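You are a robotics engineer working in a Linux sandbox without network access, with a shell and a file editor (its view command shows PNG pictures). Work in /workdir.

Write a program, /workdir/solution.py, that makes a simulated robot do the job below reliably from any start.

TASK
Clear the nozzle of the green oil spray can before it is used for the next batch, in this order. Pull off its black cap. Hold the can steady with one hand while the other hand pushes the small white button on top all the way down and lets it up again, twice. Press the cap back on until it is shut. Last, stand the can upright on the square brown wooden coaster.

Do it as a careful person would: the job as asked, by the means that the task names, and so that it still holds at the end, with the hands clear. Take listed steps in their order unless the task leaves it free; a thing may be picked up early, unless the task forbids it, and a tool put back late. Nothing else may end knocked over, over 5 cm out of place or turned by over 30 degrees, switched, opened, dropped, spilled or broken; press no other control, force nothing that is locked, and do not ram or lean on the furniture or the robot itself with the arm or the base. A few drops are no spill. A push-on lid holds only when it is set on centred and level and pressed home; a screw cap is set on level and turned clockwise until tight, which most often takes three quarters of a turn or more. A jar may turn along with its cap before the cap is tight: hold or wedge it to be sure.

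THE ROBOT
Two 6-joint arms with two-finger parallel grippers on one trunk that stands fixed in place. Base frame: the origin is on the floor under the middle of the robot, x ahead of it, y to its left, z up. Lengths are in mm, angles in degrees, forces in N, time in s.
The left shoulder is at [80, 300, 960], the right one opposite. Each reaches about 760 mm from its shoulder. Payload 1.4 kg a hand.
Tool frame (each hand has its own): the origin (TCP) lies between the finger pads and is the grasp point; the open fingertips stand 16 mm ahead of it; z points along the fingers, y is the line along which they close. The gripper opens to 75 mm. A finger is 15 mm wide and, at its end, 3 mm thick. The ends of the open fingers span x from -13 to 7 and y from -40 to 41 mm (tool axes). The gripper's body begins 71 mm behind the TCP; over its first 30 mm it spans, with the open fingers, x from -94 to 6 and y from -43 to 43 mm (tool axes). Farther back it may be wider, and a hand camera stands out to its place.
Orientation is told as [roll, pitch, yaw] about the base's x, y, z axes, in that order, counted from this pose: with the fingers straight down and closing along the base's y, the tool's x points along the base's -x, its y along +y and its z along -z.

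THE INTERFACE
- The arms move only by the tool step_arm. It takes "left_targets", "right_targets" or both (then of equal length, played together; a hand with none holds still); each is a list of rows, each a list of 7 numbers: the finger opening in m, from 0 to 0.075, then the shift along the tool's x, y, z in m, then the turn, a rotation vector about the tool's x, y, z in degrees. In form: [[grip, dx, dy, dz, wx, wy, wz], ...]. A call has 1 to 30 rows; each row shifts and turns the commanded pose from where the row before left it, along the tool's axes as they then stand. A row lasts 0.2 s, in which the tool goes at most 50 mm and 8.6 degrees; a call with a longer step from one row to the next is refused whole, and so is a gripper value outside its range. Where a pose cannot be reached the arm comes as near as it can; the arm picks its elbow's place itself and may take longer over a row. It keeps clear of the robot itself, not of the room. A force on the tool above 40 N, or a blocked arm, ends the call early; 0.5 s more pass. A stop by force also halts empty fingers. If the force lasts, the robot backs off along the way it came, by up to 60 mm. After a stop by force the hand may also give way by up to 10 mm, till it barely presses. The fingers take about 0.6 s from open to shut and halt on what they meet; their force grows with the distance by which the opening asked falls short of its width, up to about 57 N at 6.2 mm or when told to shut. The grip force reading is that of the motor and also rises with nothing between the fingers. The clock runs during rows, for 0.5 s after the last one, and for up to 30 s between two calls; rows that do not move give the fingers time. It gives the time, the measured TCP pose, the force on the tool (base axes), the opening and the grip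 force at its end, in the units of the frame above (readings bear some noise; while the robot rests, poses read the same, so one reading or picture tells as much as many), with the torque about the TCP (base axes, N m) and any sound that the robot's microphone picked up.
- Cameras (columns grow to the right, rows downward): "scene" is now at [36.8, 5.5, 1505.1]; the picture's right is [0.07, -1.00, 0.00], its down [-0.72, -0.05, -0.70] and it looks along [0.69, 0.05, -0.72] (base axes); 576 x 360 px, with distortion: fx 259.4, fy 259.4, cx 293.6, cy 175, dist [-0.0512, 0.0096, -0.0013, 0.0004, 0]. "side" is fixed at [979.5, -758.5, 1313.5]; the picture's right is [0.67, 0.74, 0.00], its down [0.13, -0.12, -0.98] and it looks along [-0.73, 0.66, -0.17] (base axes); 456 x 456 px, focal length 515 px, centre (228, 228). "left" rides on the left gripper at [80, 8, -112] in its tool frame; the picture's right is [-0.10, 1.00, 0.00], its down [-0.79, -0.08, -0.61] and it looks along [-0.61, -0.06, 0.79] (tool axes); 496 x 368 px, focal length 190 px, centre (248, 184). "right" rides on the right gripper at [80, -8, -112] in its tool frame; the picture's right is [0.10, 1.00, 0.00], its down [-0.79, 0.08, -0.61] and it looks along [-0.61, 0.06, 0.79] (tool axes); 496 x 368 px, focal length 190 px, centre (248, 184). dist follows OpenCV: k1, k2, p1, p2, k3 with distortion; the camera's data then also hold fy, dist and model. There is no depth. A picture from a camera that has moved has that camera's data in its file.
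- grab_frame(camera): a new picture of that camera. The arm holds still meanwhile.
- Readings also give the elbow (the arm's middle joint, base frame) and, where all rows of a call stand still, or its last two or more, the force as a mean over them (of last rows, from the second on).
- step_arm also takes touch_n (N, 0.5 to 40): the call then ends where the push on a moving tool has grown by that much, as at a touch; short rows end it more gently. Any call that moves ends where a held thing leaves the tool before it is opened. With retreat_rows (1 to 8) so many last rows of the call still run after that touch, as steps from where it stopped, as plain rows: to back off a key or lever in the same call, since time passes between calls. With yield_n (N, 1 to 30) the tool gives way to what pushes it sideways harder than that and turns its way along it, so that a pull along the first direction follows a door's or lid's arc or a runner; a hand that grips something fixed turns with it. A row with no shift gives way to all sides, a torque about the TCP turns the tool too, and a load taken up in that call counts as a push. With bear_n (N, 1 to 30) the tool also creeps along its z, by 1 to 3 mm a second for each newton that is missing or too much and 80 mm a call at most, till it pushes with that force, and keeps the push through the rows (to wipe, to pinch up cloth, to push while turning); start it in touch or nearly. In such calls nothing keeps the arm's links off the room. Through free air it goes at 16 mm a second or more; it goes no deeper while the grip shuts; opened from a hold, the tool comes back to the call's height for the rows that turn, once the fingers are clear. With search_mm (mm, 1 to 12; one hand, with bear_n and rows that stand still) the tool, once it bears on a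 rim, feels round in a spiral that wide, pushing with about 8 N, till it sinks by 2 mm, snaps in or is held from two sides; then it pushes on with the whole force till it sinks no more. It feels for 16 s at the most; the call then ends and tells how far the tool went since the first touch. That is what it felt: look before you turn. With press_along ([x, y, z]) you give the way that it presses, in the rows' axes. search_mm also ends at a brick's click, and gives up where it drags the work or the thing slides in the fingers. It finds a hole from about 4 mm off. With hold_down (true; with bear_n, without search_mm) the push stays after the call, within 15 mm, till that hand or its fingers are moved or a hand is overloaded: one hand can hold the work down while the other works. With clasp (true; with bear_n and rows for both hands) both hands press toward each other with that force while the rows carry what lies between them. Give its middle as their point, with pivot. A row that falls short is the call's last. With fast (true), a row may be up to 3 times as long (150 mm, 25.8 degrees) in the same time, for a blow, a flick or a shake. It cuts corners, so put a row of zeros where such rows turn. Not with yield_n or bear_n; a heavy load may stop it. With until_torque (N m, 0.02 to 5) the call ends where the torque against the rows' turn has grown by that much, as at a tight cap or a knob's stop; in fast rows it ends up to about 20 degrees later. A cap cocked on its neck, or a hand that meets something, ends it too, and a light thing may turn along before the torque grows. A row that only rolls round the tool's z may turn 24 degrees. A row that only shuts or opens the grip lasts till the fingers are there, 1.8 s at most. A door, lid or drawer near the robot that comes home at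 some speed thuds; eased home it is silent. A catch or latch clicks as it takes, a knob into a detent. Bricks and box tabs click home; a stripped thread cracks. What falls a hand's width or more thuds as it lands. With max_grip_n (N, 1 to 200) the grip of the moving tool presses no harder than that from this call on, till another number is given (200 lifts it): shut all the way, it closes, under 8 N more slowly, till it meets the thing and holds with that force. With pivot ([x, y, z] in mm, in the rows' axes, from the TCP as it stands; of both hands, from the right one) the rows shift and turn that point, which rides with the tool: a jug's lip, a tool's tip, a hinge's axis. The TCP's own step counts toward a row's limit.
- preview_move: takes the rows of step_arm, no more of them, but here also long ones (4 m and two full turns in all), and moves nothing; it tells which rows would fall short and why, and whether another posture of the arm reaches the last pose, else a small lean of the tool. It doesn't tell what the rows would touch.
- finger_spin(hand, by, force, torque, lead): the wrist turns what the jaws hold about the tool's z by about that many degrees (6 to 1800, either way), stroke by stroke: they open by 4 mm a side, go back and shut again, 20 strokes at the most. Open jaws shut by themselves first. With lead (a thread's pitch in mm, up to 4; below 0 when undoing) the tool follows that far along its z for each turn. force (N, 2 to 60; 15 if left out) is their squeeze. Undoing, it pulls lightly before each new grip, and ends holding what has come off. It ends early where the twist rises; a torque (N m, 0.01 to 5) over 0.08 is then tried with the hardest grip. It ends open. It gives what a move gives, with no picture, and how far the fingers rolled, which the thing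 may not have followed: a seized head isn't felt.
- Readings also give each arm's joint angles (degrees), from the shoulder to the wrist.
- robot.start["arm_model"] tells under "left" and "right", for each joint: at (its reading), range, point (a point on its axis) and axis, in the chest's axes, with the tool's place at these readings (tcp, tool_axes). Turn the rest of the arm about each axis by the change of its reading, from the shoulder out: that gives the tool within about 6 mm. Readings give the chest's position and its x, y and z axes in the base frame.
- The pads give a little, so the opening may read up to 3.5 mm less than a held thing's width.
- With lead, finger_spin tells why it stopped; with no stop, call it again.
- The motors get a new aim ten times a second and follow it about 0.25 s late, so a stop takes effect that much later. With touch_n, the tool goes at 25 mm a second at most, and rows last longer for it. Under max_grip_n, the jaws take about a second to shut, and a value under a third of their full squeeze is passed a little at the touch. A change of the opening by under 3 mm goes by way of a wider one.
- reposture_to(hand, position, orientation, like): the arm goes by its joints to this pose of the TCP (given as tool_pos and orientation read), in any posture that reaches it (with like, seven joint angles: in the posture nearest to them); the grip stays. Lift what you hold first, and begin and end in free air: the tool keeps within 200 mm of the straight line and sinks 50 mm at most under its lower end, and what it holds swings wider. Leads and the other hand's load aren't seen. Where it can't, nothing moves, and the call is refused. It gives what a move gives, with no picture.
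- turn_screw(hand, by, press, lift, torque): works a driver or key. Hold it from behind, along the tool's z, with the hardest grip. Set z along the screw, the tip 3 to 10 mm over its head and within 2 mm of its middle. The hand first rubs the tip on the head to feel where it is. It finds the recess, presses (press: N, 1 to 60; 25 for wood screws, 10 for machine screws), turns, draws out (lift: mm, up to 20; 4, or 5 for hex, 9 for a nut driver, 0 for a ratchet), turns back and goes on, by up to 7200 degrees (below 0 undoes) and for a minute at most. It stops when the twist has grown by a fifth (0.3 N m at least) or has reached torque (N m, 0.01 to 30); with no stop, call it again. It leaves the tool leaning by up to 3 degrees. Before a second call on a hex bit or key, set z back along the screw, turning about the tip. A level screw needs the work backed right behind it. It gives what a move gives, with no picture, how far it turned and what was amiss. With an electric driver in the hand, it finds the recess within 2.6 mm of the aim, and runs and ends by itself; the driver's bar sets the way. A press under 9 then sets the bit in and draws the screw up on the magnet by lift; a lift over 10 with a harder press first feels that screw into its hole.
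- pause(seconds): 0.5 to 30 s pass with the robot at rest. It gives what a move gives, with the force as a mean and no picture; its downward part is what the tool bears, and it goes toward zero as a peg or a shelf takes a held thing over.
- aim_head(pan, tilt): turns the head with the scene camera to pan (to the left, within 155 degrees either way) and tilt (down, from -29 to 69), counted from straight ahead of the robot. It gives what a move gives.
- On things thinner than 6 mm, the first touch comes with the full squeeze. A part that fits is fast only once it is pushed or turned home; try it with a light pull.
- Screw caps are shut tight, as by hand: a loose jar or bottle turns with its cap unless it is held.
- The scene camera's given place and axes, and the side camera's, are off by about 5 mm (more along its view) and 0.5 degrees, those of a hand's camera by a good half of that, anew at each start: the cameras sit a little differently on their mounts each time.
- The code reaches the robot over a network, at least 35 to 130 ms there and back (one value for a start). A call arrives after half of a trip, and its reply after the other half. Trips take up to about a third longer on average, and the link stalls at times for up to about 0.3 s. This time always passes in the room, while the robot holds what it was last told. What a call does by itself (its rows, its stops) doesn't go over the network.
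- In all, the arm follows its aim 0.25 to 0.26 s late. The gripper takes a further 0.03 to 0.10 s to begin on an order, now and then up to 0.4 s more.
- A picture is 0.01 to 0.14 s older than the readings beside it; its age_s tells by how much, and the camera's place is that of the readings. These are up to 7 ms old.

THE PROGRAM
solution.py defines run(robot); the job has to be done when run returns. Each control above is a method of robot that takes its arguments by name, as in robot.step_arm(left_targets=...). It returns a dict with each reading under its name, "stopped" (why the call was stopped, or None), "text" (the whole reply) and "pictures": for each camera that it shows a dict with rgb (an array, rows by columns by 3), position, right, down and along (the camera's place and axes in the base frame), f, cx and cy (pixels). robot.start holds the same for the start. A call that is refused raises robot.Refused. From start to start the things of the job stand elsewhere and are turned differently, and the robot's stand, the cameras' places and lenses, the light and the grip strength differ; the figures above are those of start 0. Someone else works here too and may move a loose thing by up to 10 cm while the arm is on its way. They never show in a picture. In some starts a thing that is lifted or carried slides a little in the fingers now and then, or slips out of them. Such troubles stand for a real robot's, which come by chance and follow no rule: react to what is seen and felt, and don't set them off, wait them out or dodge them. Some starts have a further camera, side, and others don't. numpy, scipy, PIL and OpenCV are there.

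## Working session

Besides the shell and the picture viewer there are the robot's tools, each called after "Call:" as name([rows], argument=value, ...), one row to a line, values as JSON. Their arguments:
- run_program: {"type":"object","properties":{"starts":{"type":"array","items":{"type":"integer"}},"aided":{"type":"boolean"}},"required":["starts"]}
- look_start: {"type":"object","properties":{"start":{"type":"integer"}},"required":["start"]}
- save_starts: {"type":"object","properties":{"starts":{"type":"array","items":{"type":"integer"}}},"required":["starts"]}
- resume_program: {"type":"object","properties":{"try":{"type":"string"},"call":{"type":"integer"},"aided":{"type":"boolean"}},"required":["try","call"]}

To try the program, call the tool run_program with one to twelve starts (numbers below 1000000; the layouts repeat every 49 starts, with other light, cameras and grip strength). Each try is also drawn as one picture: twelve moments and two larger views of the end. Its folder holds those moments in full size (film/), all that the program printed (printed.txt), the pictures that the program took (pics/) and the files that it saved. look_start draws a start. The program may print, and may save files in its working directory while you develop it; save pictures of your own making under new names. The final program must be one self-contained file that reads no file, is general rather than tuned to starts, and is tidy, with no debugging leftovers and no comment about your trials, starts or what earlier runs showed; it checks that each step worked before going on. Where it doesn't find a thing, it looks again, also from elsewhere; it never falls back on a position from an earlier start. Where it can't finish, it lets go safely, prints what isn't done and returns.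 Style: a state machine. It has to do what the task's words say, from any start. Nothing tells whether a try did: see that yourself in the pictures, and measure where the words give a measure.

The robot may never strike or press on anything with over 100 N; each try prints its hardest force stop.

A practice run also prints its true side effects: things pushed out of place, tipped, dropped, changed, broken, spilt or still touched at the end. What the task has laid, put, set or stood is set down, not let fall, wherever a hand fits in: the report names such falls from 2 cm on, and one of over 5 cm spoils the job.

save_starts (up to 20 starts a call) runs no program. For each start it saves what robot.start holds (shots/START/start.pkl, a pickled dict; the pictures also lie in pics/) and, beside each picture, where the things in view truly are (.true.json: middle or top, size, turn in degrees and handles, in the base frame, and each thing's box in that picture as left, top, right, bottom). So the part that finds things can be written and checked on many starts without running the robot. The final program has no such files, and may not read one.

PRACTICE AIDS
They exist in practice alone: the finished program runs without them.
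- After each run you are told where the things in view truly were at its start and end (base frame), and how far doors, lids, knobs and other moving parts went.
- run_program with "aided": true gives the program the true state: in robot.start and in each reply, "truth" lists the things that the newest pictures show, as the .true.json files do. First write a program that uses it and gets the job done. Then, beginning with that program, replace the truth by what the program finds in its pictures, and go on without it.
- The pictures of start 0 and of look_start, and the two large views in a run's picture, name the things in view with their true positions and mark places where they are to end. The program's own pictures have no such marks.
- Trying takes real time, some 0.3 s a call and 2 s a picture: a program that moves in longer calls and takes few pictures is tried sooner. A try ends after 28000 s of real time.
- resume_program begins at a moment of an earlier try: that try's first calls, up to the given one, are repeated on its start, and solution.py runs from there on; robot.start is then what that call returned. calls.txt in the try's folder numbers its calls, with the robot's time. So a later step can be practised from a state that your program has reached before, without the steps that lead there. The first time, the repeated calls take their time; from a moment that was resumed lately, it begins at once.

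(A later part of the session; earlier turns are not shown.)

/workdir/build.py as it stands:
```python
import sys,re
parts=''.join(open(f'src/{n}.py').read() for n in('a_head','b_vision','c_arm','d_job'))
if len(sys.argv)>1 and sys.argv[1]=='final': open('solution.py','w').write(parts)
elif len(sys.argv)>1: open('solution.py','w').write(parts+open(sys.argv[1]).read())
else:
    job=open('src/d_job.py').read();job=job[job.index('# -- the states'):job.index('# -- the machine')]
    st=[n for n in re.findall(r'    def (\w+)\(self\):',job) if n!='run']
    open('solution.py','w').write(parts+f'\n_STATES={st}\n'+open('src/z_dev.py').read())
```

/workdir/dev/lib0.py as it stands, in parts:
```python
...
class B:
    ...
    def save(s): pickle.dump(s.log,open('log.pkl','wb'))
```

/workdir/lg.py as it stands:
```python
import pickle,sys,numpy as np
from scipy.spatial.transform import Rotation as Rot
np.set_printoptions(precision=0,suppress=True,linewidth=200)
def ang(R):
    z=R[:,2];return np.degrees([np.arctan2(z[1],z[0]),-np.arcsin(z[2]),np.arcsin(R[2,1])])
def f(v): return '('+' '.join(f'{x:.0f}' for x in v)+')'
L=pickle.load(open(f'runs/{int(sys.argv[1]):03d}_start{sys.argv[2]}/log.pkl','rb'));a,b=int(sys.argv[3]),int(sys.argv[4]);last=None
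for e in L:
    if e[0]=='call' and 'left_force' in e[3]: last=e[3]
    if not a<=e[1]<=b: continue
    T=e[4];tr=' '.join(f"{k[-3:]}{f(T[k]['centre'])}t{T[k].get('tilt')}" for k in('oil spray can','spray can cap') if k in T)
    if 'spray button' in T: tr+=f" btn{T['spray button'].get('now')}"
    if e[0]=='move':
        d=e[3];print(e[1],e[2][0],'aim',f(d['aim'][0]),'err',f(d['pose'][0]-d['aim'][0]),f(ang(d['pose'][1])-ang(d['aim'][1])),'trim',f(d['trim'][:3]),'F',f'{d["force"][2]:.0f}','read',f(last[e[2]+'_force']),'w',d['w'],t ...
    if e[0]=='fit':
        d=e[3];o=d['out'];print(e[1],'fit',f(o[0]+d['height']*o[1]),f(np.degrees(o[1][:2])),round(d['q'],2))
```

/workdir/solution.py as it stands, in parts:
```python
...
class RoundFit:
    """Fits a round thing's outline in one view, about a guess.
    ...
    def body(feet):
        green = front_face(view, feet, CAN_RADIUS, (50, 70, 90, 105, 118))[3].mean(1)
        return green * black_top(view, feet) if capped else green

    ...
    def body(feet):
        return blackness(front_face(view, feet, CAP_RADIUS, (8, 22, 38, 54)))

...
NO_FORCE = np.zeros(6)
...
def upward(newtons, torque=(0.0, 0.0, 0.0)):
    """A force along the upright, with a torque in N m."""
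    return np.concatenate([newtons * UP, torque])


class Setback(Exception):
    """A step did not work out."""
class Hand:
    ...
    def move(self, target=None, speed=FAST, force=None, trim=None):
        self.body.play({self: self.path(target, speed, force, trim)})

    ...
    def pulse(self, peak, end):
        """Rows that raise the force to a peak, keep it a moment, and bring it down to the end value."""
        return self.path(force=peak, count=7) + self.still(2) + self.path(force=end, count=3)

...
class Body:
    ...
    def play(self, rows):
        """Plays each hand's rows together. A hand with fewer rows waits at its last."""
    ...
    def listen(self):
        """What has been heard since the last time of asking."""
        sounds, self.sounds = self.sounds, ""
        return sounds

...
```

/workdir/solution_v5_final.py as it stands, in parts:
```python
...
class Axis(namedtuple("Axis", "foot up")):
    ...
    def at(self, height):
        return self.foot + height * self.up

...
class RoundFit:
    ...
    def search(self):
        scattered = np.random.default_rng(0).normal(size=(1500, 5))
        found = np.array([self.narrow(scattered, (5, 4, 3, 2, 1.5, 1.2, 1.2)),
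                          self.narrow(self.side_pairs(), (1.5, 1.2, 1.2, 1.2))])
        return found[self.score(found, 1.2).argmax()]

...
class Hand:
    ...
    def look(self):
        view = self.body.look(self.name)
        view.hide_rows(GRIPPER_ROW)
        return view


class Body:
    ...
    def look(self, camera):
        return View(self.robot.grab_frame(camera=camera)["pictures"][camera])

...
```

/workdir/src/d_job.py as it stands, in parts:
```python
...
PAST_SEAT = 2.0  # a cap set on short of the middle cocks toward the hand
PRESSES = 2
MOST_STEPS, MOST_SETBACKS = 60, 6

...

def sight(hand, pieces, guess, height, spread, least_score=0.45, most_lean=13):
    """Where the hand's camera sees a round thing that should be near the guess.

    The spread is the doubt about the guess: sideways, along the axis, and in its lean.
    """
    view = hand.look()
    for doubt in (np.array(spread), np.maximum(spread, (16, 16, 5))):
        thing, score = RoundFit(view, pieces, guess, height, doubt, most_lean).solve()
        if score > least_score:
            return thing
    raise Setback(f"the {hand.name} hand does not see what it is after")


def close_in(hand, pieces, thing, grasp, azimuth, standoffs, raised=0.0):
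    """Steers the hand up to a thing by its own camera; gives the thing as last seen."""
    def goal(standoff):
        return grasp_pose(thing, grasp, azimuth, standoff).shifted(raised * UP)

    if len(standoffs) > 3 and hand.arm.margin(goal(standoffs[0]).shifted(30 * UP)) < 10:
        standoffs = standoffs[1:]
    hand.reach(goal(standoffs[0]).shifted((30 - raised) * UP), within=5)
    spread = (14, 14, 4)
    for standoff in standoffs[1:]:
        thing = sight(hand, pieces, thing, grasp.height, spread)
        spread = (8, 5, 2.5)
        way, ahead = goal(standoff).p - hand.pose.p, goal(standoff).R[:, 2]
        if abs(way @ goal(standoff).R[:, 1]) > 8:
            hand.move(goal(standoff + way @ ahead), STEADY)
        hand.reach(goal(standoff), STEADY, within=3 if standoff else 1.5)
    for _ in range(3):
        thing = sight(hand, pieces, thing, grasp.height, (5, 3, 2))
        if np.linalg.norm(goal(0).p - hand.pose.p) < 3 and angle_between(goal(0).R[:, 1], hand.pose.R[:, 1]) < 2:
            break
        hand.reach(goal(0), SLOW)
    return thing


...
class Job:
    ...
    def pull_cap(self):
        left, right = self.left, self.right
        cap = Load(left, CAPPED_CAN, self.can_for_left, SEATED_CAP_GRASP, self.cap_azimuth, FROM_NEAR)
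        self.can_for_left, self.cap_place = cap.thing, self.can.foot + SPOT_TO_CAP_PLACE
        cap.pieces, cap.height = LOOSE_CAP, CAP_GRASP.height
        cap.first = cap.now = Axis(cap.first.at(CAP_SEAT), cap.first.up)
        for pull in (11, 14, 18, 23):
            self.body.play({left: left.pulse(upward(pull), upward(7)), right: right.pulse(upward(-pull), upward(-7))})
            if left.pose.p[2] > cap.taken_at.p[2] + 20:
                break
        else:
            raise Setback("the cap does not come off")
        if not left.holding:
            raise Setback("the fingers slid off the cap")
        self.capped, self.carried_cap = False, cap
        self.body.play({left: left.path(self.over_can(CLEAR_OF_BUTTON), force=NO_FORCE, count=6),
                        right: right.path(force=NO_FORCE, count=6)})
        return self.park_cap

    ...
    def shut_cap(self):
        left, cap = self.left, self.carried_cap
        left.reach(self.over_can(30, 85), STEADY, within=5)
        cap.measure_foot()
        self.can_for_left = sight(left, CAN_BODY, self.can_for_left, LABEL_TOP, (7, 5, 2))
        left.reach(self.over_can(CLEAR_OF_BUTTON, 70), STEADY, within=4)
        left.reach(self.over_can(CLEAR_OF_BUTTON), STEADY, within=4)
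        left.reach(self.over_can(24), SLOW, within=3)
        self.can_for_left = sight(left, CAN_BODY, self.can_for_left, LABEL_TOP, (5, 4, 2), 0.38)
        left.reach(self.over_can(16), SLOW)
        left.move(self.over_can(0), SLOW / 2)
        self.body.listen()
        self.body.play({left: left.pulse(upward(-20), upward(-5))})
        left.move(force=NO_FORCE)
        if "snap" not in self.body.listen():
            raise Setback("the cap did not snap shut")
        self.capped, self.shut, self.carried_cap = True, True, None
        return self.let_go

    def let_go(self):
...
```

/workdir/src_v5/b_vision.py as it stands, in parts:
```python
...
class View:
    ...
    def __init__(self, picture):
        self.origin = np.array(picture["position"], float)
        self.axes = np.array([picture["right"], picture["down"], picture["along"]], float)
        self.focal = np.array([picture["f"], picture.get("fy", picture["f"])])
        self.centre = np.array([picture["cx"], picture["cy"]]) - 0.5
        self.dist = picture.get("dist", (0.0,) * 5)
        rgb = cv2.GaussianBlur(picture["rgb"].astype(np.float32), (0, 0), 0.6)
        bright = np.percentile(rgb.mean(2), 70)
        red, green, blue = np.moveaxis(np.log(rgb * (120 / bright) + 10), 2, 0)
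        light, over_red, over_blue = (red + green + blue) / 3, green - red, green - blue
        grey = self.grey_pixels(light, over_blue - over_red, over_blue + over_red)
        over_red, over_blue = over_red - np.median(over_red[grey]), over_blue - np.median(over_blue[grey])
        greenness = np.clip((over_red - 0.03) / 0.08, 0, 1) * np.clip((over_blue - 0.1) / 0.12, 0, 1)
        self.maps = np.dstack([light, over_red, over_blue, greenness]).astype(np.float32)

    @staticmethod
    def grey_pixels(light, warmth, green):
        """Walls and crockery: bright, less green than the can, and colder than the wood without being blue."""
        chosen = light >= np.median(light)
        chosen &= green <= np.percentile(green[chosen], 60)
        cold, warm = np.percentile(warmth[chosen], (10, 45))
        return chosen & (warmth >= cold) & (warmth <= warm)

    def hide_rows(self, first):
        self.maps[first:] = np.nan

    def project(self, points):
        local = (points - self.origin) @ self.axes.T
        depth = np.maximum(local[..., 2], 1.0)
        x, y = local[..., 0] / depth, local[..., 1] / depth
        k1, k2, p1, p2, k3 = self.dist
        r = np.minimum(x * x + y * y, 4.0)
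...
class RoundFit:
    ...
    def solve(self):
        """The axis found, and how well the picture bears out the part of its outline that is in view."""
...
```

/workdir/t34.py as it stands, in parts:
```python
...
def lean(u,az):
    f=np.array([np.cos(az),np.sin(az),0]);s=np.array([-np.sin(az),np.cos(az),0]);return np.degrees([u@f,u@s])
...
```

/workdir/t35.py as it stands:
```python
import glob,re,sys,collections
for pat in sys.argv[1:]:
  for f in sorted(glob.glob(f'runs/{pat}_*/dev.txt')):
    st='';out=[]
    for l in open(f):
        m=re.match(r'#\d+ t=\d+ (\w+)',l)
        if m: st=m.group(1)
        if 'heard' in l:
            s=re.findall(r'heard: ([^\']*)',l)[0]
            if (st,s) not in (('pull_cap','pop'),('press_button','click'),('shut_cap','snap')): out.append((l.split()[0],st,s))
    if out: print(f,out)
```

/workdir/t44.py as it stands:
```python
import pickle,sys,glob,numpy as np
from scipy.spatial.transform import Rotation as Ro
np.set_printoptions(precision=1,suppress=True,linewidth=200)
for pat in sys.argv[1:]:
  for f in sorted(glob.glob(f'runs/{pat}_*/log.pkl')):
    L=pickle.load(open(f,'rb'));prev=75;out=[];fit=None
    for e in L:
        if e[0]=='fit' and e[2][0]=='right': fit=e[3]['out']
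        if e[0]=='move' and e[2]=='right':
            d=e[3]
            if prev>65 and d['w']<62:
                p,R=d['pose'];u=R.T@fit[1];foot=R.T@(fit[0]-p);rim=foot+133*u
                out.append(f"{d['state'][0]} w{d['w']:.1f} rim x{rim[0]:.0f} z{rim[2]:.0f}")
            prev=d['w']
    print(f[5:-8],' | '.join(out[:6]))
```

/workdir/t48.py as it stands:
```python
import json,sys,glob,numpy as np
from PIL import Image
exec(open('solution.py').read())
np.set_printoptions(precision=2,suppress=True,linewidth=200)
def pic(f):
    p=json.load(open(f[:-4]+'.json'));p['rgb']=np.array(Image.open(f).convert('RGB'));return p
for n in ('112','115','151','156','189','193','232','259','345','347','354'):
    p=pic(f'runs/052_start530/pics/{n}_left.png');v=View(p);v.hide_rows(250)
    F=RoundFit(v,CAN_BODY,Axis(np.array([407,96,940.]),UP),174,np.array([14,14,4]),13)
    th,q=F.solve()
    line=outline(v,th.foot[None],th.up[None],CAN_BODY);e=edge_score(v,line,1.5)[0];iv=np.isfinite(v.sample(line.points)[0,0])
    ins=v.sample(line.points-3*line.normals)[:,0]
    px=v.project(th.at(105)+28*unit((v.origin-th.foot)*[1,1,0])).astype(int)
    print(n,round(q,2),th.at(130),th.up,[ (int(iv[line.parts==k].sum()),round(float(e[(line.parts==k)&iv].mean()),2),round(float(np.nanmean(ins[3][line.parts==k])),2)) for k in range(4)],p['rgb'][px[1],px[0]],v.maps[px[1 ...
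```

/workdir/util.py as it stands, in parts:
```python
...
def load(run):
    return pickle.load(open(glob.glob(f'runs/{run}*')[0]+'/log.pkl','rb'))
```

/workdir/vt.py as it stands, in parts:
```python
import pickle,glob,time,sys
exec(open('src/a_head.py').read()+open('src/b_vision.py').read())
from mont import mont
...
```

```bash
cd /workdir && python - <<'E'
p='src/b_vision.py';s=open(p).read()
a='''        rgb = cv2.GaussianBlur(picture["rgb"].astype(np.float32), (0, 0), 0.6)
'''
b='''        rgb = cv2.GaussianBlur(self.with_green_restored(picture["rgb"].astype(np.float32)), (0, 0), 0.6)
'''
assert a in s;s=s.replace(a,b)
a='''    @staticmethod
    def grey_pixels('''
b='''    @staticmethod
    def with_green_restored(rgb):
        """Bright light burns out the label's green first, and so pales it. This puts some of it back."""
        burnt = np.clip((rgb[..., 1] - 240) / 12, 0, 1)
        rgb[..., 1] += burnt * np.clip(rgb[..., 1] - rgb[..., ::2].max(2) - 5, 0, 35)
        return rgb

    @staticmethod
    def grey_pixels('''
assert a in s;s=s.replace(a,b)
open(p,'w').write(s)
E
python build.py final && python t48.py | cut -c1-150; cat > t50.py <<'E'
import pickle,glob,sys,numpy as np
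from multiprocessing import Pool
old={};exec(open('solution_v5_final.py').read(),old)
new={};exec(open('solution.py').read(),new)
def fit(ns,p,d,shift=0):
    v=ns['View'](p);v.hide_rows(250);g=ns['Axis'](d['guess'][0]+shift,d['guess'][1])
    a,q=ns['RoundFit'](v,d['pieces'],g,d['height'],(d['spread'][0],d['spread'][2],np.degrees(d['spread'][3])),13).solve()
    return a.at(d['height']),q
def job(a):
    p,d=a;rgb=p['rgb'].astype(float)
    hot=dict(p,rgb=np.clip(rgb*1.3,0,255).astype(np.uint8))
    ref=d['out'][0]+d['height']*d['out'][1]
    r=[fit(new,p,d),fit(old,hot,d),fit(new,hot,d)]
    side=np.array(p['right'])*[1,1,0]*110
    return [d['q']]+[x for o,q in r for x in (q,np.linalg.norm(o-ref))]+[fit(new,p,d,side)[1],len(d['pieces']),['press_button','shut_cap'].count(d['state'])]
if __name__=='__main__':
    J=[]
    for f in sorted(glob.glob('runs/05[013]_*/log.pkl')+glob.glob('runs/04[56]_*/log.pkl')):
        E=[e for e in pickle.load(open(f,'rb')) if e[0]=='fit' and e[3]['pieces'][0][1]==0 and e[3]['spread'][2]!=14 or e[0]=='fit' and e[3]['state']=='press_button']
        J+=[(e[2][1],e[3]) for e in E[1::3]]
    print(len(J))
    A=np.array(Pool(2).map(job,J));np.save('v/t50.npy',A)
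    np.set_printoptions(precision=2,suppress=True,linewidth=200)
    for name,m in (('left, can',A[:,-1]==1),('others',A[:,-1]==0)):
        print(name,m.sum(),'q_old q_new d_new | hot q_old d_old | hot q_new d_new | false')
        print(np.percentile(A[m,:8],[0,2,10,50,90,98,100],axis=0))
E
time timeout 550 python t50.py
```

```text
112 0.53 [ 412.6    98.24 1070.2 ] [ 0.03 -0.01  1.  ] [(8, 0.74, 0.75), (9, 0.63, 0.91), (14, 0.17, 0.25), (14, 0.69, 0.93)] [203 254 193] [5.18 0.33
115 0.53 [ 411.66  100.38 1071.97] [0.03 0.01 1.  ] [(10, 0.77, 0.62), (11, 0.73, 0.98), (14, 0.13, 0.19), (14, 0.6, 0.85)] [219 255 209] [5.16 0.24 0
151 0.52 [ 406.39  102.61 1072.75] [0.01 0.01 1.  ] [(8, 0.66, 0.75), (9, 0.67, 0.88), (14, 0.19, 0.2), (14, 0.67, 0.87)] [198 253 187] [5.19 0.35 0.3
156 0.51 [ 408.25   99.83 1071.83] [0.02 0.01 1.  ] [(9, 0.78, 0.55), (10, 0.64, 0.97), (14, 0.13, 0.17), (14, 0.61, 0.86)] [220 255 209] [5.16 0.24 0
189 0.52 [ 404.54  100.59 1072.28] [0.02 0.01 1.  ] [(7, 0.72, 0.71), (8, 0.74, 0.87), (14, 0.16, 0.2), (14, 0.66, 0.86)] [38 35 28] [nan nan nan nan]
193 0.51 [ 406.55   97.94 1072.16] [0.01 0.02 1.  ] [(10, 0.7, 0.68), (11, 0.65, 0.97), (14, 0.14, 0.2), (14, 0.62, 0.88)] [218 255 207] [5.16 0.25 0.
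232 0.49 [ 406.02   97.75 1071.51] [0.02 0.01 1.  ] [(7, 0.7, 0.75), (9, 0.68, 0.88), (14, 0.12, 0.18), (14, 0.63, 0.85)] [215 255 206] [5.17 0.27 0.3
259 0.44 [ 403.12   97.49 1071.98] [0.01 0.01 1.  ] [(8, 0.74, 0.7), (9, 0.6, 0.9), (14, 0.09, 0.16), (14, 0.51, 0.73)] [229 255 217] [5.15 0.17 0.21 
345 0.58 [ 401.7    98.21 1073.02] [0.01 0.01 1.  ] [(9, 0.74, 0.59), (10, 0.79, 0.99), (14, 0.19, 0.25), (14, 0.72, 0.97)] [197 254 187] [5.18 0.35 0
347 0.56 [ 402.26   98.74 1072.63] [0.02 0.01 1.  ] [(8, 0.78, 0.56), (9, 0.77, 0.98), (14, 0.17, 0.24), (14, 0.7, 0.92)] [210 255 199] [5.17 0.3  0.3
354 0.46 [ 401.99   99.74 1072.68] [0.02 0.01 1.  ] [(5, 0.75, 0.14), (6, 0.76, 0.86), (14, 0.16, 0.2), (14, 0.54, 0.74)] [118 118 117] [nan nan nan n
170
left, can 55 q_old q_new d_new | hot q_old d_old | hot q_new d_new | false
[[0.54 0.54 0.   0.46 0.02 0.52 0.02 0.01]
 [0.55 0.55 0.   0.48 0.05 0.54 0.09 0.01]
 [0.56 0.56 0.   0.55 0.12 0.55 0.17 0.04]
 [0.61 0.61 0.   0.62 0.27 0.6  0.41 0.09]
 [0.65 0.65 0.33 0.66 2.04 0.66 1.76 0.16]
 [0.67 0.67 1.42 0.67 4.24 0.67 4.24 0.2 ]
 [0.67 0.67 2.87 0.67 6.57 0.67 6.61 0.22]]
others 115 q_old q_new d_new | hot q_old d_old | hot q_new d_new | false
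[[ 0.34  0.37  0.    0.37  0.02  0.37  0.02  0.04]
 [ 0.45  0.45  0.    0.45  0.03  0.44  0.03  0.07]
 [ 0.54  0.54  0.    0.54  0.08  0.54  0.08  0.08]
 [ 0.63  0.63  0.    0.63  0.26  0.63  0.28  0.16]
 [ 0.72  0.72  0.07  0.72  2.1   0.72  1.98  0.26]
 [ 0.74  0.74  0.48  0.74  7.44  0.74  7.44  0.34]
 [ 0.75  0.75 11.54  0.76 15.94  0.76 16.03  0.36]]
real	3m38.317s
user	6m14.048s
sys	0m37.995s
```

```bash
cd /workdir && python - <<'E'
p='src/d_job.py';s=open(p).read()
a='''    for doubt in (np.array(spread), np.maximum(spread, (16, 16, 5))):
        thing, score = RoundFit(view, pieces, guess, height, doubt, most_lean).solve()
        if score > least_score:
            return thing
'''
b='''    for doubt, enough in ((spread, least_score), (np.maximum(spread, (16, 16, 5)), min(least_score, 0.38))):
        thing, score = RoundFit(view, pieces, guess, height, doubt, most_lean).solve()
        if score > enough:
            return thing
'''
assert a in s;s=s.replace(a,b)
a='''        self.body.play({left: left.pulse(upward(-20), upward(-5))})
        left.move(force=NO_FORCE)
        if "snap" not in self.body.listen():
            raise Setback("the cap did not snap shut")
        self.capped, self.shut, self.carried_cap = True, True, None
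        return self.let_go
'''
b='''        for push in CAP_PUSHES:
            self.body.play({left: left.pulse(upward(-push), upward(-5))})
            left.move(force=NO_FORCE)
            if "snap" in self.body.listen():
                self.capped, self.shut, self.carried_cap = True, True, None
                return self.let_go
        raise Setback("the cap did not snap shut")
'''
assert a in s;s=s.replace(a,b)
a='''        for pull in (11, 14, 18, 23):
'''
b='''        for pull in CAP_PULLS:
'''
assert a in s;s=s.replace(a,b)
a='''PRESSES = 2
'''
b='''CAP_PULLS, CAP_PUSHES = (11, 14, 18, 23), (20, 25, 30)
PRESSES = 2
'''
assert a in s;s=s.replace(a,b)
open(p,'w').write(s)
E
python build.py && echo "CAP_PUSHES = (12, 14, 16, 18, 20, 22, 25, 30)" >> solution.py
```

```text
(no output)
```

Call:
run_program(starts=[530,525,516,512,533,520], aided=true)

```text
start 530: the program ran to its end; ended at 350 s after 283 calls; force stops 0; side effects: none; picture: runs/054_start530/film.png
truly, at the start (base frame, mm): oil spray can middle [577.0, -93.0, 1016.0], turned 97.0 degrees; wooden coaster middle [544.0, -254.0, 944.0], turned -39.0 degrees
truly, at the end (base frame, mm): oil spray can middle [536.0, -253.0, 1025.0], turned 127.0 degrees; wooden coaster middle [544.0, -254.0, 944.0], turned -39.0 degrees; spray can cap middle [536.0, -253.0, 1113.0], turned 127.0 degrees; measuring jug middle [715.0, -540.0, 1012.0], turned -70.0 degrees
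truly, parts that move: kitchen scale tare button slides from 0 (shut) to 2 (open) mm: -0 at the start, -0 to -0 on the way, -0 at the end; spray button slides from 0 (shut) to 3 (open) mm: -0 at the start, -0 to 3 on the way, -0 at the end; top drawer slides from 0 (shut) to 615 (open) mm: 0 at the start, 0 to 0 on the way, 0 at the end; kettle switch turns from 0 (shut) to 14 (open) degrees: 0 at the start, 0 to 0 on the way, 0 at the end
#88 press_button Setback: the left hand does not see what it is after
#133 press_button Setback: the left hand does not see what it is after
Done.

start 525: the program ran to its end; ended at 356 s after 276 calls; force stops 0; side effects: none; picture: runs/054_start525/film.png
truly, at the start (base frame, mm): oil spray can middle [584.0, 125.0, 1016.0], turned 115.0 degrees; wooden coaster middle [519.0, -67.0, 944.0], turned 50.0 degrees; spray can cap middle [584.0, 125.0, 1104.0], turned 115.0 degrees; sponge middle [650.0, -525.0, 926.0]
truly, at the end (base frame, mm): oil spray can middle [516.0, -65.0, 1025.0], turned 127.0 degrees; wooden coaster middle [519.0, -67.0, 944.0], turned 50.0 degrees; spray can cap middle [516.0, -65.0, 1113.0], turned 123.0 degrees; measuring jug middle [715.0, -340.0, 1012.0], turned -70.0 degrees; sponge middle [650.0, -525.0, 926.0]
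truly, parts that move: kitchen scale tare button slides from 0 (shut) to 2 (open) mm: -0 at the start, -0 to -0 on the way, -0 at the end; spray button slides from 0 (shut) to 3 (open) mm: -0 at the start, -0 to 2.3 on the way, -0 at the end
#27 slid 24; #31 slid 32; #78 pull_cap Setback: the cap does not come off
#135 slid -2; Done.

start 516: the program ran to its end; ended at 258 s after 205 calls; force stops 0; side effects: none; picture: runs/054_start516/film.png
truly, at the start (base frame, mm): oil spray can middle [550.0, 129.0, 1016.0], turned -161.0 degrees; wooden coaster middle [517.0, -108.0, 944.0], turned 80.0 degrees; spray can cap middle [550.0, 129.0, 1104.0], turned -161.0 degrees; right baking cupboard door middle [468.0, -396.0, 525.0], turned to 0.0 degrees (shut 0.0, open 108.0)
truly, at the end (base frame, mm): oil spray can middle [510.0, -115.0, 1025.0], turned -146.0 degrees; wooden coaster middle [517.0, -108.0, 944.0], turned 80.0 degrees; spray can cap middle [510.0, -115.0, 1113.0], turned -147.0 degrees
truly, parts that move: right baking cupboard door turns from 0 (shut) to 108 (open) degrees: 0 at the start, 0 to 0 on the way, 0 at the end; spray button slides from 0 (shut) to 3 (open) mm: -0 at the start, -0 to 3 on the way, -0 at the end
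Done.

start 512: the program ran to its end; ended at 263 s after 218 calls; force stops 0; side effects: none; picture: runs/054_start512/film.png
truly, at the start (base frame, mm): oil spray can middle [512.0, 77.0, 1016.0], turned -171.0 degrees; wooden coaster middle [584.0, -84.0, 944.0], turned 56.0 degrees; spray can cap middle [512.0, 77.0, 1104.0], turned -171.0 degrees; right baking cupboard door middle [518.0, -346.0, 525.0], turned to 0.0 degrees (shut 0.0, open 108.0)
truly, at the end (base frame, mm): oil spray can middle [580.0, -84.0, 1025.0], turned -151.0 degrees; wooden coaster middle [584.0, -84.0, 944.0], turned 56.0 degrees; spray can cap middle [580.0, -84.0, 1113.0], turned -156.0 degrees
truly, parts that move: right baking cupboard door turns from 0 (shut) to 108 (open) degrees: 0 at the start, 0 to 0 on the way, 0 at the end; spray button slides from 0 (shut) to 3 (open) mm: -0 at the start, -0 to 2.5 on the way, -0 at the end
#30 slid 9; Done.

start 533: the program ran to its end; ended at 301 s after 240 calls; force stops 0; side effects: none; picture: runs/054_start533/film.png
truly, at the start (base frame, mm): oil spray can middle [554.0, 192.0, 1016.0], turned -23.0 degrees; wooden coaster middle [567.0, -167.0, 944.0], turned -28.0 degrees; spray can cap middle [554.0, 192.0, 1104.0], turned -23.0 degrees
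truly, at the end (base frame, mm): oil spray can middle [568.0, -167.0, 1025.0], turned -8.0 degrees; wooden coaster middle [567.0, -167.0, 944.0], turned -28.0 degrees; spray can cap middle [568.0, -167.0, 1113.0], turned -11.0 degrees; measuring jug middle [715.0, -440.0, 1012.0], turned -70.0 degrees
truly, parts that move: spray button slides from 0 (shut) to 3 (open) mm: -0 at the start, -0 to 3 on the way, -0 at the end; kitchen scale tare button slides from 0 (shut) to 2 (open) mm: -0 at the start, -0 to -0 on the way, -0 at the end; kettle switch turns from 0 (shut) to 14 (open) degrees: 0 at the start, 0 to 0 on the way, 0 at the end
Done.

start 520: the program ran to its end; ended at 279 s after 237 calls; force stops 0; side effects: none; picture: runs/054_start520/film.png
truly, at the start (base frame, mm): oil spray can middle [569.0, 119.0, 1016.0], turned -16.0 degrees; wooden coaster middle [495.0, -93.0, 944.0], turned -98.0 degrees; spray can cap middle [569.0, 119.0, 1104.0], turned -16.0 degrees; right baking cupboard door middle [468.0, -396.0, 525.0], turned to 0.0 degrees (shut 0.0, open 108.0)
truly, at the end (base frame, mm): oil spray can middle [494.0, -91.0, 1025.0], turned 1.0 degrees; wooden coaster middle [495.0, -93.0, 944.0], turned -98.0 degrees; spray can cap middle [494.0, -91.0, 1113.0], turned 0.0 degrees
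truly, parts that move: right baking cupboard door turns from 0 (shut) to 108 (open) degrees: 0 at the start, 0 to 0 on the way, 0 at the end; spray button slides from 0 (shut) to 3 (open) mm: -0 at the start, -0 to 2.7 on the way, -0 at the end; top drawer slides from 0 (shut) to 615 (open) mm: 0 at the start, 0 to 0 on the way, 0 at the end
Done.
```

```bash
cd /workdir; python build.py final; python - <<'E'
import pickle,glob,numpy as np
for f in sorted(glob.glob('runs/054_*/log.pkl')):
    L=pickle.load(open(f,'rb'))
    n=sum(1 for e in L if e[0]=='move' and e[2]=='left' and e[3]['state']=='shut_cap' and e[3]['force'][2]<-1)
    m=sum(1 for e in L if e[0]=='move' and e[2]=='left' and e[3]['state']=='pull_cap' and e[3]['force'][2]>1)
    print(f,'pushes',n,(12,14,16,18,20,22,25,30)[n-1],'pulls',m)
E
python t35.py 054; sed -n '/park_cap/,/fetch_cap/p' runs/054_start530/dev.txt | grep -v "fit right" | head -50; sed -n '/shut_cap/,/let_go/p' runs/054_start530/dev.txt; python lg.py 54 525 60 82
```

```text
runs/054_start512/log.pkl pushes 3 16 pulls 1
runs/054_start516/log.pkl pushes 4 18 pulls 1
runs/054_start520/log.pkl pushes 1 12 pulls 1
runs/054_start525/log.pkl pushes 4 18 pulls 6
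runs/054_start530/log.pkl pushes 2 14 pulls 1
runs/054_start533/log.pkl pushes 2 14 pulls 1
runs/054_start525/dev.txt [('#77', 'pull_cap', 'snap')]
#68 t=82 park_cap ay can[413, 107, 1016]t0 an cap[413, 107, 1155]t11 oaster[544, -254, 944]t0
  #71 fit left [ 408.3  112.8 1177.5] d [-1.9  3.  16.3] lean [-3.9 13.5] q 0.54
  #74 fit left [ 412.7  239.1 1025.8] d [ 0.9 -1.  15.8] lean [0.9 0.6] q 0.72
  #77 fit left [ 413.4  241.4 1002.8] d [ 0.7 -0.9 15.7] lean [1.1 0.2] q 0.72
  #84 fit left [422.9 240.9 989. ] d [ 9.3 -0.9 -1.4] lean [1.4 0.7] q 0.82
#85 t=102 press_button ay can[413, 107, 1016]t0 an cap[421, 242, 971]t0 oaster[544, -254, 944]t0
  #88 fit left [ 406.8  109.9 1117.6] d [-2.7  3.2  1.3] lean [-1.3  2.9] q 0.43
  #88 fit left [ 398.    89.6 1174.4] d [-11.6 -17.1  58.1] lean [-6.1 -2.3] q 0.33
  SETBACK the left hand does not see what it is after
#88 t=107 recover ay can[413, 107, 1016]t0 an cap[421, 242, 971]t0 oaster[544, -254, 944]t0
#90 t=110 let_go ay can[413, 107, 1016]t0 an cap[421, 242, 971]t0 oaster[544, -254, 944]t0
#100 t=128 survey ay can[413, 106, 1016]t0 an cap[421, 242, 971]t0 oaster[544, -254, 944]t0
#101 t=128 hold_can ay can[413, 106, 1016]t0 an cap[421, 242, 971]t0 oaster[544, -254, 944]t0
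#112 t=142 press_button ay can[410, 106, 1016]t0 an cap[421, 242, 971]t0 oaster[544, -254, 944]t0
  #115 fit left [ 407.3  106.8 1115.7] d [-12.7   2.8   1.7] lean [1.2 0.7] q 0.50
  #119 fit left [ 407.9  105.8 1115.6] d [ 0.7 -1.  -0.1] lean [1.3 0.6] q 0.49
  #122 fit left [ 406.8  107.2 1116.5] d [-1.1  1.3  0.9] lean [1.3 0.3] q 0.52
  #127 fit left [ 406.8  107.  1116.5] d [ 0.  -0.2 -0. ] lean [1.3 0.2] q 0.55
  #129 None ['heard: click']
  #133 fit left [ 405.7  108.7 1116.7] d [-1.2  1.7  0.2] lean [1.4 0.5] q 0.43
  #133 fit left [ 403.4   85.5 1171.8] d [ -3.5 -21.5  55.4] lean [-2.5  4.7] q 0.30
  SETBACK the left hand does not see what it is after
#133 t=166 recover ay can[410, 106, 1016]t0 an cap[421, 242, 971]t0 oaster[544, -254, 944]t0
#135 t=168 let_go ay can[410, 106, 1016]t0 an cap[421, 242, 971]t0 oaster[544, -254, 944]t0
#145 t=188 survey ay can[410, 107, 1016]t0 an cap[421, 242, 971]t0 oaster[544, -254, 944]t0
#146 t=188 hold_can ay can[410, 107, 1016]t0 an cap[421, 242, 971]t0 oaster[544, -254, 944]t0
#157 t=202 press_button ay can[406, 106, 1016]t0 an cap[421, 242, 971]t0 oaster[544, -254, 944]t0
  #160 fit left [ 402.1  107.8 1116.7] d [-15.4   3.8   2.7] lean [0.2 0.5] q 0.50
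  #164 fit left [ 404.8  105.3 1115.3] d [ 2.7 -2.5 -1.4] lean [1.3 0.5] q 0.49
  #169 fit left [ 403.6  108.1 1116.6] d [-1.2  2.8  1.3] lean [1.4 0.2] q 0.47
  #174 fit left [ 404.4  108.6 1116.3] d [ 0.7  0.5 -0.3] lean [1.3 0.2] q 0.50
  #178 fit left [ 404.6  108.8 1116.1] d [ 0.3  0.1 -0.2] lean [1.5 0.3] q 0.46
  #180 None ['heard: click']
#187 t=238 fetch_cap ay can[406, 107, 1016]t0 an cap[421, 242, 971]t0 oaster[544, -254, 944]t0
#202 t=253 shut_cap ay can[406, 107, 1016]t0 an cap[422, 242, 998]t0 oaster[544, -254, 944]t0
  #204 fit left [ 371.5  186.9 1155.8] d [ 1.4  0.6 16.1] lean [0.9 2.9] q 0.58
  #205 fit left [ 403.2  109.  1072.3] d [-0.3  0.4  0.2] lean [1.1 0.2] q 0.53
  #209 fit left [ 402.8  106.9 1073.9] d [-0.4 -2.   1.6] lean [-1.   0.5] q 0.50
  #215 None ['heard: snap']
#216 t=274 let_go ay can[406, 107, 1016]t0 an cap[405, 107, 1105]t0 oaster[544, -254, 944]t0
60 fit (408 106 1141) (-6 5) 0.51
61 l aim (405 112 1140) err (-3 1 6) (-0 -0 1) trim (0 0 0) F 0 read (-1 2 2) w 75.0 can(412 104 1016)t0 cap(412 104 1105)t0
62 l aim (405 112 1140) err (1 -1 -0) (-0 -0 0) trim (3 -1 -5) F 0 read (-1 3 3) w 75.0 can(412 104 1016)t0 cap(412 104 1105)t0
63 fit (408 102 1139) (-6 5) 0.55
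64 l aim (405 108 1138) err (3 -0 -3) (-0 0 -1) trim (3 -1 -5) F 0 read (4 1 4) w 75.0 can(412 104 1016)t0 cap(412 104 1105)t0
65 l aim (405 108 1138) err (2 -0 -3) (-0 0 -0) trim (1 -1 -2) F 0 read (4 1 2) w 74.8 can(412 104 1016)t0 cap(412 104 1105)t0
66 l aim (405 108 1138) err (2 -0 -3) (0 0 -0) trim (-2 -0 1) F 0 read (2 1 -1) w 74.8 can(412 104 1016)t0 cap(412 104 1105)t0
67 l aim (405 108 1138) err (-0 1 -3) (0 1 -0) trim (-3 -0 4) F 0 read (1 -0 -3) w 75.0 can(412 104 1016)t0 cap(412 104 1105)t0
68 fit (407 100 1140) (-8 5) 0.52
69 l aim (404 106 1139) err (-2 1 3) (-0 0 -0) trim (-3 -0 4) F 0 read (3 1 4) w 75.0 can(412 104 1016)t0 cap(412 104 1105)t0
70 l aim (404 106 1139) err (-2 0 2) (-0 0 0) trim (-2 -1 1) F 0 read (3 1 3) w 75.0 can(412 104 1016)t0 cap(412 104 1105)t0
71 l aim (404 106 1139) err (-1 0 2) (-0 0 0) trim (0 -1 -1) F 0 read (2 2 4) w 75.0 can(412 104 1016)t0 cap(412 104 1105)t0
72 l aim (404 106 1139) err (-1 -0 1) (-0 -0 0) trim (1 -2 -2) F 0 read (1 1 3) w 75.0 can(412 103 1016)t0 cap(412 103 1105)t0
73 fit (408 100 1140) (-8 6) 0.52
74 l aim (404 106 1139) err (-1 0 1) (-0 -0 0) trim (1 -2 -2) F 0 read (0 2 2) w 57.3 can(412 103 1016)t0 cap(412 103 1104)t0
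75 l aim (404 106 1139) err (0 -0 3) (0 -1 1) trim (1 -2 -2) F 7 read (0 1 -4) w 57.3 can(413 103 1016)t0 cap(413 103 1105)t0
75 r aim (415 117 1045) err (0 -1 -3) (0 0 0) trim (1 2 -5) F -7 read (-1 -1 6) w 54.4 can(413 103 1016)t0 cap(413 103 1105)t0
76 l aim (404 106 1139) err (1 -0 3) (0 -1 1) trim (1 -2 -2) F 7 read (-2 1 -6) w 57.3 can(413 103 1016)t0 cap(413 103 1105)t0
76 r aim (415 117 1045) err (1 -1 -3) (0 0 0) trim (1 2 -5) F -7 read (-1 -2 5) w 54.4 can(413 103 1016)t0 cap(413 103 1105)t0
77 l aim (404 106 1139) err (1 -0 3) (0 -1 1) trim (1 -2 -2) F 7 read (-3 2 -6) w 57.3 can(413 103 1016)t0 cap(413 102 1105)t0
77 r aim (415 117 1045) err (1 -1 -3) (0 0 0) trim (1 2 -5) F -7 read (1 -0 7) w 54.4 can(413 103 1016)t0 cap(413 102 1105)t0
78 l aim (404 106 1139) err (1 -1 3) (0 -1 1) trim (1 -2 -2) F 7 read (0 1 -6) w 57.3 can(413 102 1016)t0 cap(413 102 1105)t0
78 r aim (415 117 1045) err (1 -1 -3) (0 0 0) trim (1 2 -5) F -7 read (-2 -3 5) w 54.4 can(413 102 1016)t0 cap(413 102 1105)t0
79 l aim (405 105 1142) err (-1 0 -2) (-0 0 -0) trim (1 -2 -2) F 0 read (2 2 4) w 57.3 can(413 102 1016)t0 cap(413 102 1105)t0
80 r aim (416 115 1042) err (0 -0 2) (0 -0 -0) trim (1 2 -5) F 0 read (-5 -4 0) w 54.4 can(413 102 1016)t0 cap(413 102 1105)t0
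81 l aim (404 105 1140) err (-0 -0 0) (-0 -0 -0) trim (1 -2 -2) F 0 read (3 2 5) w 57.3 can(413 102 1016)t0 cap(413 102 1105)t0
82 l aim (404 105 1140) err (1 -0 1) (0 -0 0) trim (1 -2 -2) F 0 read (1 1 3) w 75.0 can(413 102 1016)t0 cap(413 102 1105)t0
```

```bash
cd /workdir && sed -n '/hold_can/,/park_cap/p' runs/054_start525/dev.txt | head -60; python t44.py 054; python lg.py 54 525 40 56;  python lg.py 54 525 104 108; python lg.py 54 525 124 136
```

```text
#45 t=56 hold_can ay can[412, 104, 1016]t0 an cap[412, 104, 1104]t0 oaster[519, -67, 944]t0
  #47 fit right [ 418.2  125.2 1042.6] d [12.2 25.2  6.6] lean [-1.9 -2.4] q 0.71
  #51 fit right [ 414.3  123.5 1044.8] d [-3.9 -1.7  2.2] lean [-3.   1.4] q 0.58
  #55 fit right [ 414.   120.7 1043.5] d [-0.3 -2.8 -1.3] lean [-2.9  0.6] q 0.58
#56 t=69 pull_cap ay can[412, 104, 1016]t0 an cap[412, 104, 1105]t0 oaster[519, -67, 944]t0
  #58 fit left [ 414.1  102.5 1139.6] d [ 8.1  2.5 18.6] lean [-5.8  3.5] q 0.48
  #60 fit left [ 407.7  105.8 1141.1] d [-6.4  3.3  1.5] lean [-5.7  4.7] q 0.51
  #63 fit left [ 407.8  101.8 1138.5] d [ 0.  -3.9 -2.6] lean [-6.3  5.2] q 0.55
  #68 fit left [ 407.2   99.9 1139.9] d [-0.6 -1.9  1.4] lean [-7.7  5.2] q 0.52
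  #73 fit left [ 408.1   99.7 1140. ] d [ 1.  -0.2  0. ] lean [-7.7  5.9] q 0.52
  #75 None ['heard: pop']
  #77 None ['heard: snap']
  SETBACK the cap does not come off
#78 t=101 recover ay can[413, 102, 1016]t0 an cap[413, 102, 1105]t0 oaster[519, -67, 944]t0
#80 t=104 let_go ay can[413, 102, 1016]t0 an cap[413, 102, 1105]t0 oaster[519, -67, 944]t0
#90 t=122 survey ay can[413, 102, 1016]t0 an cap[413, 102, 1104]t0 oaster[519, -67, 944]t0
#91 t=122 hold_can ay can[413, 102, 1016]t0 an cap[413, 102, 1104]t0 oaster[519, -67, 944]t0
  #93 fit right [ 416.9  121.2 1041.2] d [ 8.9 21.7  5.2] lean [-3.3 -0.3] q 0.68
  #97 fit right [ 415.2  121.6 1044.1] d [-1.7  0.4  2.9] lean [-3.1  1.5] q 0.60
  #102 fit right [ 416.6  117.6 1043.7] d [ 1.4 -4.  -0.4] lean [-2.9  0.9] q 0.59
  #104 fit right [ 417.1  117.  1043.8] d [ 0.6 -0.5  0.1] lean [-2.9  0.9] q 0.58
#105 t=141 pull_cap ay can[413, 101, 1016]t0 an cap[412, 101, 1105]t0 oaster[519, -67, 944]t0
  #107 fit left [ 416.5   84.9 1133. ] d [  8.5 -14.6  12. ] lean [-4.8 -6.3] q 0.54
  #109 fit left [ 410.7   88.6 1136.7] d [-5.8  3.7  3.7] lean [-5.4 -1.8] q 0.56
  #114 fit left [ 412.3   89.4 1138.7] d [1.6 0.9 2.1] lean [-5.5  3.1] q 0.57
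  #119 fit left [ 411.7   90.1 1140.3] d [-0.6  0.7  1.5] lean [-7.5  5.4] q 0.54
  #124 fit left [ 411.4   90.4 1141.2] d [-0.3  0.2  0.9] lean [-7.6  5.3] q 0.55
  #126 None ['heard: pop']
#128 t=170 park_cap ay can[416, 96, 1016]t0 an cap[410, 93, 1165]t8 oaster[519, -67, 944]t0
054_start512 b w55.1 rim x-41 z-4 | h w55.1 rim x-40 z2 | s w54.8 rim x-40 z-3
054_start516 b w55.1 rim x-40 z-3 | h w55.1 rim x-38 z-1 | s w54.5 rim x-42 z-3
054_start520 b w55.4 rim x-41 z-5 | h w54.7 rim x-40 z-1 | s w54.7 rim x-40 z-5 | s w55.1 rim x-42 z-3
054_start525 b w54.4 rim x-43 z-2 | h w54.4 rim x-36 z-3 | h w54.6 rim x-39 z-1 | s w54.1 rim x-42 z-3
054_start530 b w55.1 rim x-41 z-3 | h w55.4 rim x-39 z-1 | h w55.7 rim x-38 z-3 | h w55.4 rim x-37 z-2 | s w54.8 rim x-44 z-4
054_start533 b w55.1 rim x-42 z-3 | h w55.4 rim x-38 z-0 | s w54.8 rim x-41 z-6 | s w54.3 rim x-42 z-2
40 r aim (420 108 1108) err (-1 -0 0) (0 -0 0) trim (-2 -1 -2) F 3 read (4 4 0) w 56.1 can(412 102 1027)t2 cap(411 100 1115)t2
41 r aim (420 108 1094) err (-2 -1 5) (0 -1 -0) trim (-2 -1 -2) F 3 read (2 1 -0) w 56.1 can(411 102 1018)t2 cap(410 99 1107)t2
42 r aim (420 108 1094) err (-4 -1 3) (0 -0 -0) trim (-2 -1 -2) F -1 read (0 0 3) w 56.1 can(411 101 1017)t2 cap(409 99 1105)t2
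43 r aim (417 108 1096) err (0 -0 1) (0 -0 -0) trim (-2 -1 -2) F 0 read (3 2 -1) w 56.1 can(411 101 1017)t2 cap(409 99 1105)t2
44 r aim (417 108 1096) err (0 -1 1) (-0 -0 -0) trim (-2 -1 -2) F 0 read (1 1 1) w 75.0 can(412 104 1016)t0 cap(412 104 1104)t0
45 r aim (397 32 1102) err (-0 1 -1) (-0 0 0) trim (-2 -1 -2) F 0 read (4 4 -0) w 75.0 can(412 104 1016)t0 cap(412 104 1104)t0
46 r aim (418 5 1082) err (-4 -1 -0) (-0 0 -0) trim (-2 -1 -2) F 0 read (-7 -0 -3) w 75.0 can(412 104 1016)t0 cap(412 104 1104)t0
47 fit (418 125 1043) (-2 -2) 0.71
48 r aim (433 3 1058) err (-3 -1 2) (-0 0 -0) trim (-2 -1 -2) F 0 read (4 1 1) w 75.0 can(412 104 1016)t0 cap(412 104 1104)t0
49 r aim (423 84 1047) err (-5 -3 -1) (0 0 0) trim (-2 -1 -2) F 0 read (-6 -3 -2) w 75.0 can(412 104 1016)t0 cap(412 104 1104)t0
50 r aim (423 84 1047) err (-1 -0 2) (0 -0 -0) trim (2 2 -1) F 0 read (-3 -3 -0) w 75.0 can(412 104 1016)t0 cap(412 104 1104)t0
51 fit (414 124 1045) (-3 1) 0.58
52 r aim (415 117 1045) err (1 0 3) (-0 -0 -0) trim (2 2 -1) F 0 read (-8 -5 -2) w 75.0 can(412 104 1016)t0 cap(412 104 1104)t0
53 r aim (415 117 1045) err (1 1 1) (-0 -0 -0) trim (2 2 -4) F 0 read (1 -1 0) w 75.0 can(412 104 1016)t0 cap(412 104 1104)t0
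54 r aim (415 117 1045) err (-0 -0 -1) (0 0 0) trim (1 2 -5) F 0 read (-1 -1 -1) w 75.0 can(412 104 1016)t0 cap(412 104 1104)t0
55 fit (414 121 1043) (-3 1) 0.58
56 r aim (415 117 1045) err (0 0 -1) (0 0 0) trim (1 2 -5) F 0 read (-2 -1 -1) w 54.4 can(412 104 1016)t0 cap(412 104 1105)t0
104 fit (417 117 1044) (-3 1) 0.58
105 r aim (417 111 1044) err (1 1 -1) (0 0 0) trim (1 0 -5) F 0 read (-2 -0 1) w 54.6 can(413 101 1016)t0 cap(412 101 1105)t0
106 l aim (371 178 1193) err (-0 2 -0) (1 0 0) trim (0 0 0) F 0 read (-3 -1 -5) w 75.0 can(413 101 1016)t0 cap(412 101 1105)t0
107 fit (417 85 1133) (-5 -6) 0.54
108 l aim (399 117 1152) err (-1 0 3) (-0 -0 -0) trim (0 0 0) F 0 read (1 1 2) w 75.0 can(413 101 1016)t0 cap(412 101 1105)t0
124 fit (411 90 1141) (-8 5) 0.55
125 l aim (409 96 1139) err (-1 -1 -0) (-0 -0 -0) trim (-3 -7 13) F 0 read (1 1 -0) w 57.3 can(416 96 1016)t0 cap(416 95 1105)t0
126 l aim (409 96 1139) err (0 -2 5) (-0 -1 0) trim (-3 -7 13) F 7 read (5 3 -3) w 57.3 can(417 95 1016)t0 cap(417 94 1108)t1
126 r aim (417 111 1044) err (2 -3 -4) (0 0 1) trim (1 0 -5) F -7 read (-2 -3 4) w 54.6 can(417 95 1016)t0 cap(417 94 1108)t1
127 l aim (409 96 1139) err (-2 -11 74) (-2 -11 10) trim (-3 -7 13) F 7 read (1 0 4) w 57.1 can(416 95 1016)t0 cap(420 81 1180)t11
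127 r aim (417 111 1044) err (2 -3 -4) (0 0 1) trim (1 0 -5) F -7 read (-3 -4 6) w 54.4 can(416 95 1016)t0 cap(420 81 1180)t11
128 l aim (399 107 1187) err (-1 -7 10) (-2 -2 1) trim (-3 -7 13) F 0 read (5 -2 4) w 57.1 can(416 96 1016)t0 cap(410 93 1165)t8
128 r aim (417 111 1044) err (2 -3 -1) (0 -0 0) trim (1 0 -5) F 0 read (-2 -2 1) w 54.4 can(416 96 1016)t0 cap(410 93 1165)t8
129 l aim (399 107 1187) err (-1 -8 10) (-2 -2 1) trim (-3 -7 13) F 0 read (3 -0 2) w 57.1 can(416 96 1016)t0 cap(410 93 1165)t8
130 l aim (399 107 1187) err (-1 -2 3) (-1 -1 -0) trim (-2 -0 4) F 0 read (4 -2 3) w 57.1 can(416 96 1016)t0 cap(409 98 1158)t7
131 l aim (399 107 1187) err (-1 -1 -1) (-0 0 -0) trim (-1 2 1) F 0 read (5 -1 2) w 57.1 can(416 96 1016)t0 cap(409 101 1153)t6
132 fit (401 98 1191) (-8 10) 0.6
133 l aim (365 179 1187) err (2 1 -1) (1 0 0) trim (-1 2 1) F 0 read (1 -1 1) w 57.1 can(416 96 1016)t0 cap(378 174 1158)t7 btn-0.0
134 l aim (428 215 1038) err (-2 1 4) (0 -0 1) trim (-1 2 1) F 0 read (-0 1 3) w 57.1 can(416 96 1016)t0 cap(434 215 1010)t6 btn-0.0
135 fit (432 208 1045) (-3 -3) 0.7
136 l aim (427 219 1036) err (-0 1 -0) (0 0 0) trim (-1 2 1) F 0 read (3 -0 1) w 57.1 can(416 96 1016)t0 cap(439 214 1003)t2 btn-0.0
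```

```bash
cd /workdir && python - <<'E'
p='src/d_job.py';s=open(p).read()
a=s[s.index('def sight('):s.index('def close_in(')]
b='''def sight(hand, pieces, guess, height, spread, good_score=0.45, most_lean=13):
    """Where the hand's camera sees a round thing that should be near the guess.

    The spread is the doubt about the guess: sideways, along the axis, and in its lean.
    A fit that is not good has to hold its own against a wider search.
    """
    view = hand.look()
    thing, score = RoundFit(view, pieces, guess, height, spread, most_lean).solve()
    if score < good_score:
        wider = RoundFit(view, pieces, guess, height, np.maximum(spread, (16, 16, 5)), most_lean).solve()
        thing, score = max((thing, score), wider, key=lambda fit: fit[1])
    if score < min(good_score, 0.37):
        raise Setback(f"the {hand.name} hand does not see what it is after")
    return thing


'''
s=s.replace(a,b)
open(p,'w').write(s)
E
python build.py final && awk 'length>120' solution.py | wc -l && python -c "import ast;ast.parse(open('/workdir/solution.py').read())" && diff solution.py solution_v5_final.py; rm -rf src_v6; cp -r src src_v6; cp solution.py solution_v6_final.py
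```

```text
0
107c107
<         rgb = cv2.GaussianBlur(self.with_green_restored(picture["rgb"].astype(np.float32)), (0, 0), 0.6)
---
>         rgb = cv2.GaussianBlur(picture["rgb"].astype(np.float32), (0, 0), 0.6)
117,123d116
<     def with_green_restored(rgb):
<         """Bright light burns out the label's green first, and so pales it. This puts some of it back."""
<         burnt = np.clip((rgb[..., 1] - 240) / 12, 0, 1)
<         rgb[..., 1] += burnt * np.clip(rgb[..., 1] - rgb[..., ::2].max(2) - 5, 0, 35)
<         return rgb
< 
<     @staticmethod
679d671
< CAP_PULLS, CAP_PUSHES = (11, 14, 18, 23), (20, 25, 30)
705c697
< def sight(hand, pieces, guess, height, spread, good_score=0.45, most_lean=13):
---
> def sight(hand, pieces, guess, height, spread, least_score=0.45, most_lean=13):
709d700
<     A fit that is not good has to hold its own against a wider search.
712,718c703,707
<     thing, score = RoundFit(view, pieces, guess, height, spread, most_lean).solve()
<     if score < good_score:
<         wider = RoundFit(view, pieces, guess, height, np.maximum(spread, (16, 16, 5)), most_lean).solve()
<         thing, score = max((thing, score), wider, key=lambda fit: fit[1])
<     if score < min(good_score, 0.37):
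<         raise Setback(f"the {hand.name} hand does not see what it is after")
<     return thing
---
>     for doubt in (np.array(spread), np.maximum(spread, (16, 16, 5))):
>         thing, score = RoundFit(view, pieces, guess, height, doubt, most_lean).solve()
>         if score > least_score:
>             return thing
>     raise Setback(f"the {hand.name} hand does not see what it is after")
973c962
<         for pull in CAP_PULLS:
---
>         for pull in (11, 14, 18, 23):
1045,1051c1034,1039
<         for push in CAP_PUSHES:
<             self.body.play({left: left.pulse(upward(-push), upward(-5))})
<             left.move(force=NO_FORCE)
<             if "snap" in self.body.listen():
<                 self.capped, self.shut, self.carried_cap = True, True, None
<                 return self.let_go
<         raise Setback("the cap did not snap shut")
---
>         self.body.play({left: left.pulse(upward(-20), upward(-5))})
>         left.move(force=NO_FORCE)
>         if "snap" not in self.body.listen():
>             raise Setback("the cap did not snap shut")
>         self.capped, self.shut, self.carried_cap = True, True, None
>         return self.let_go
```

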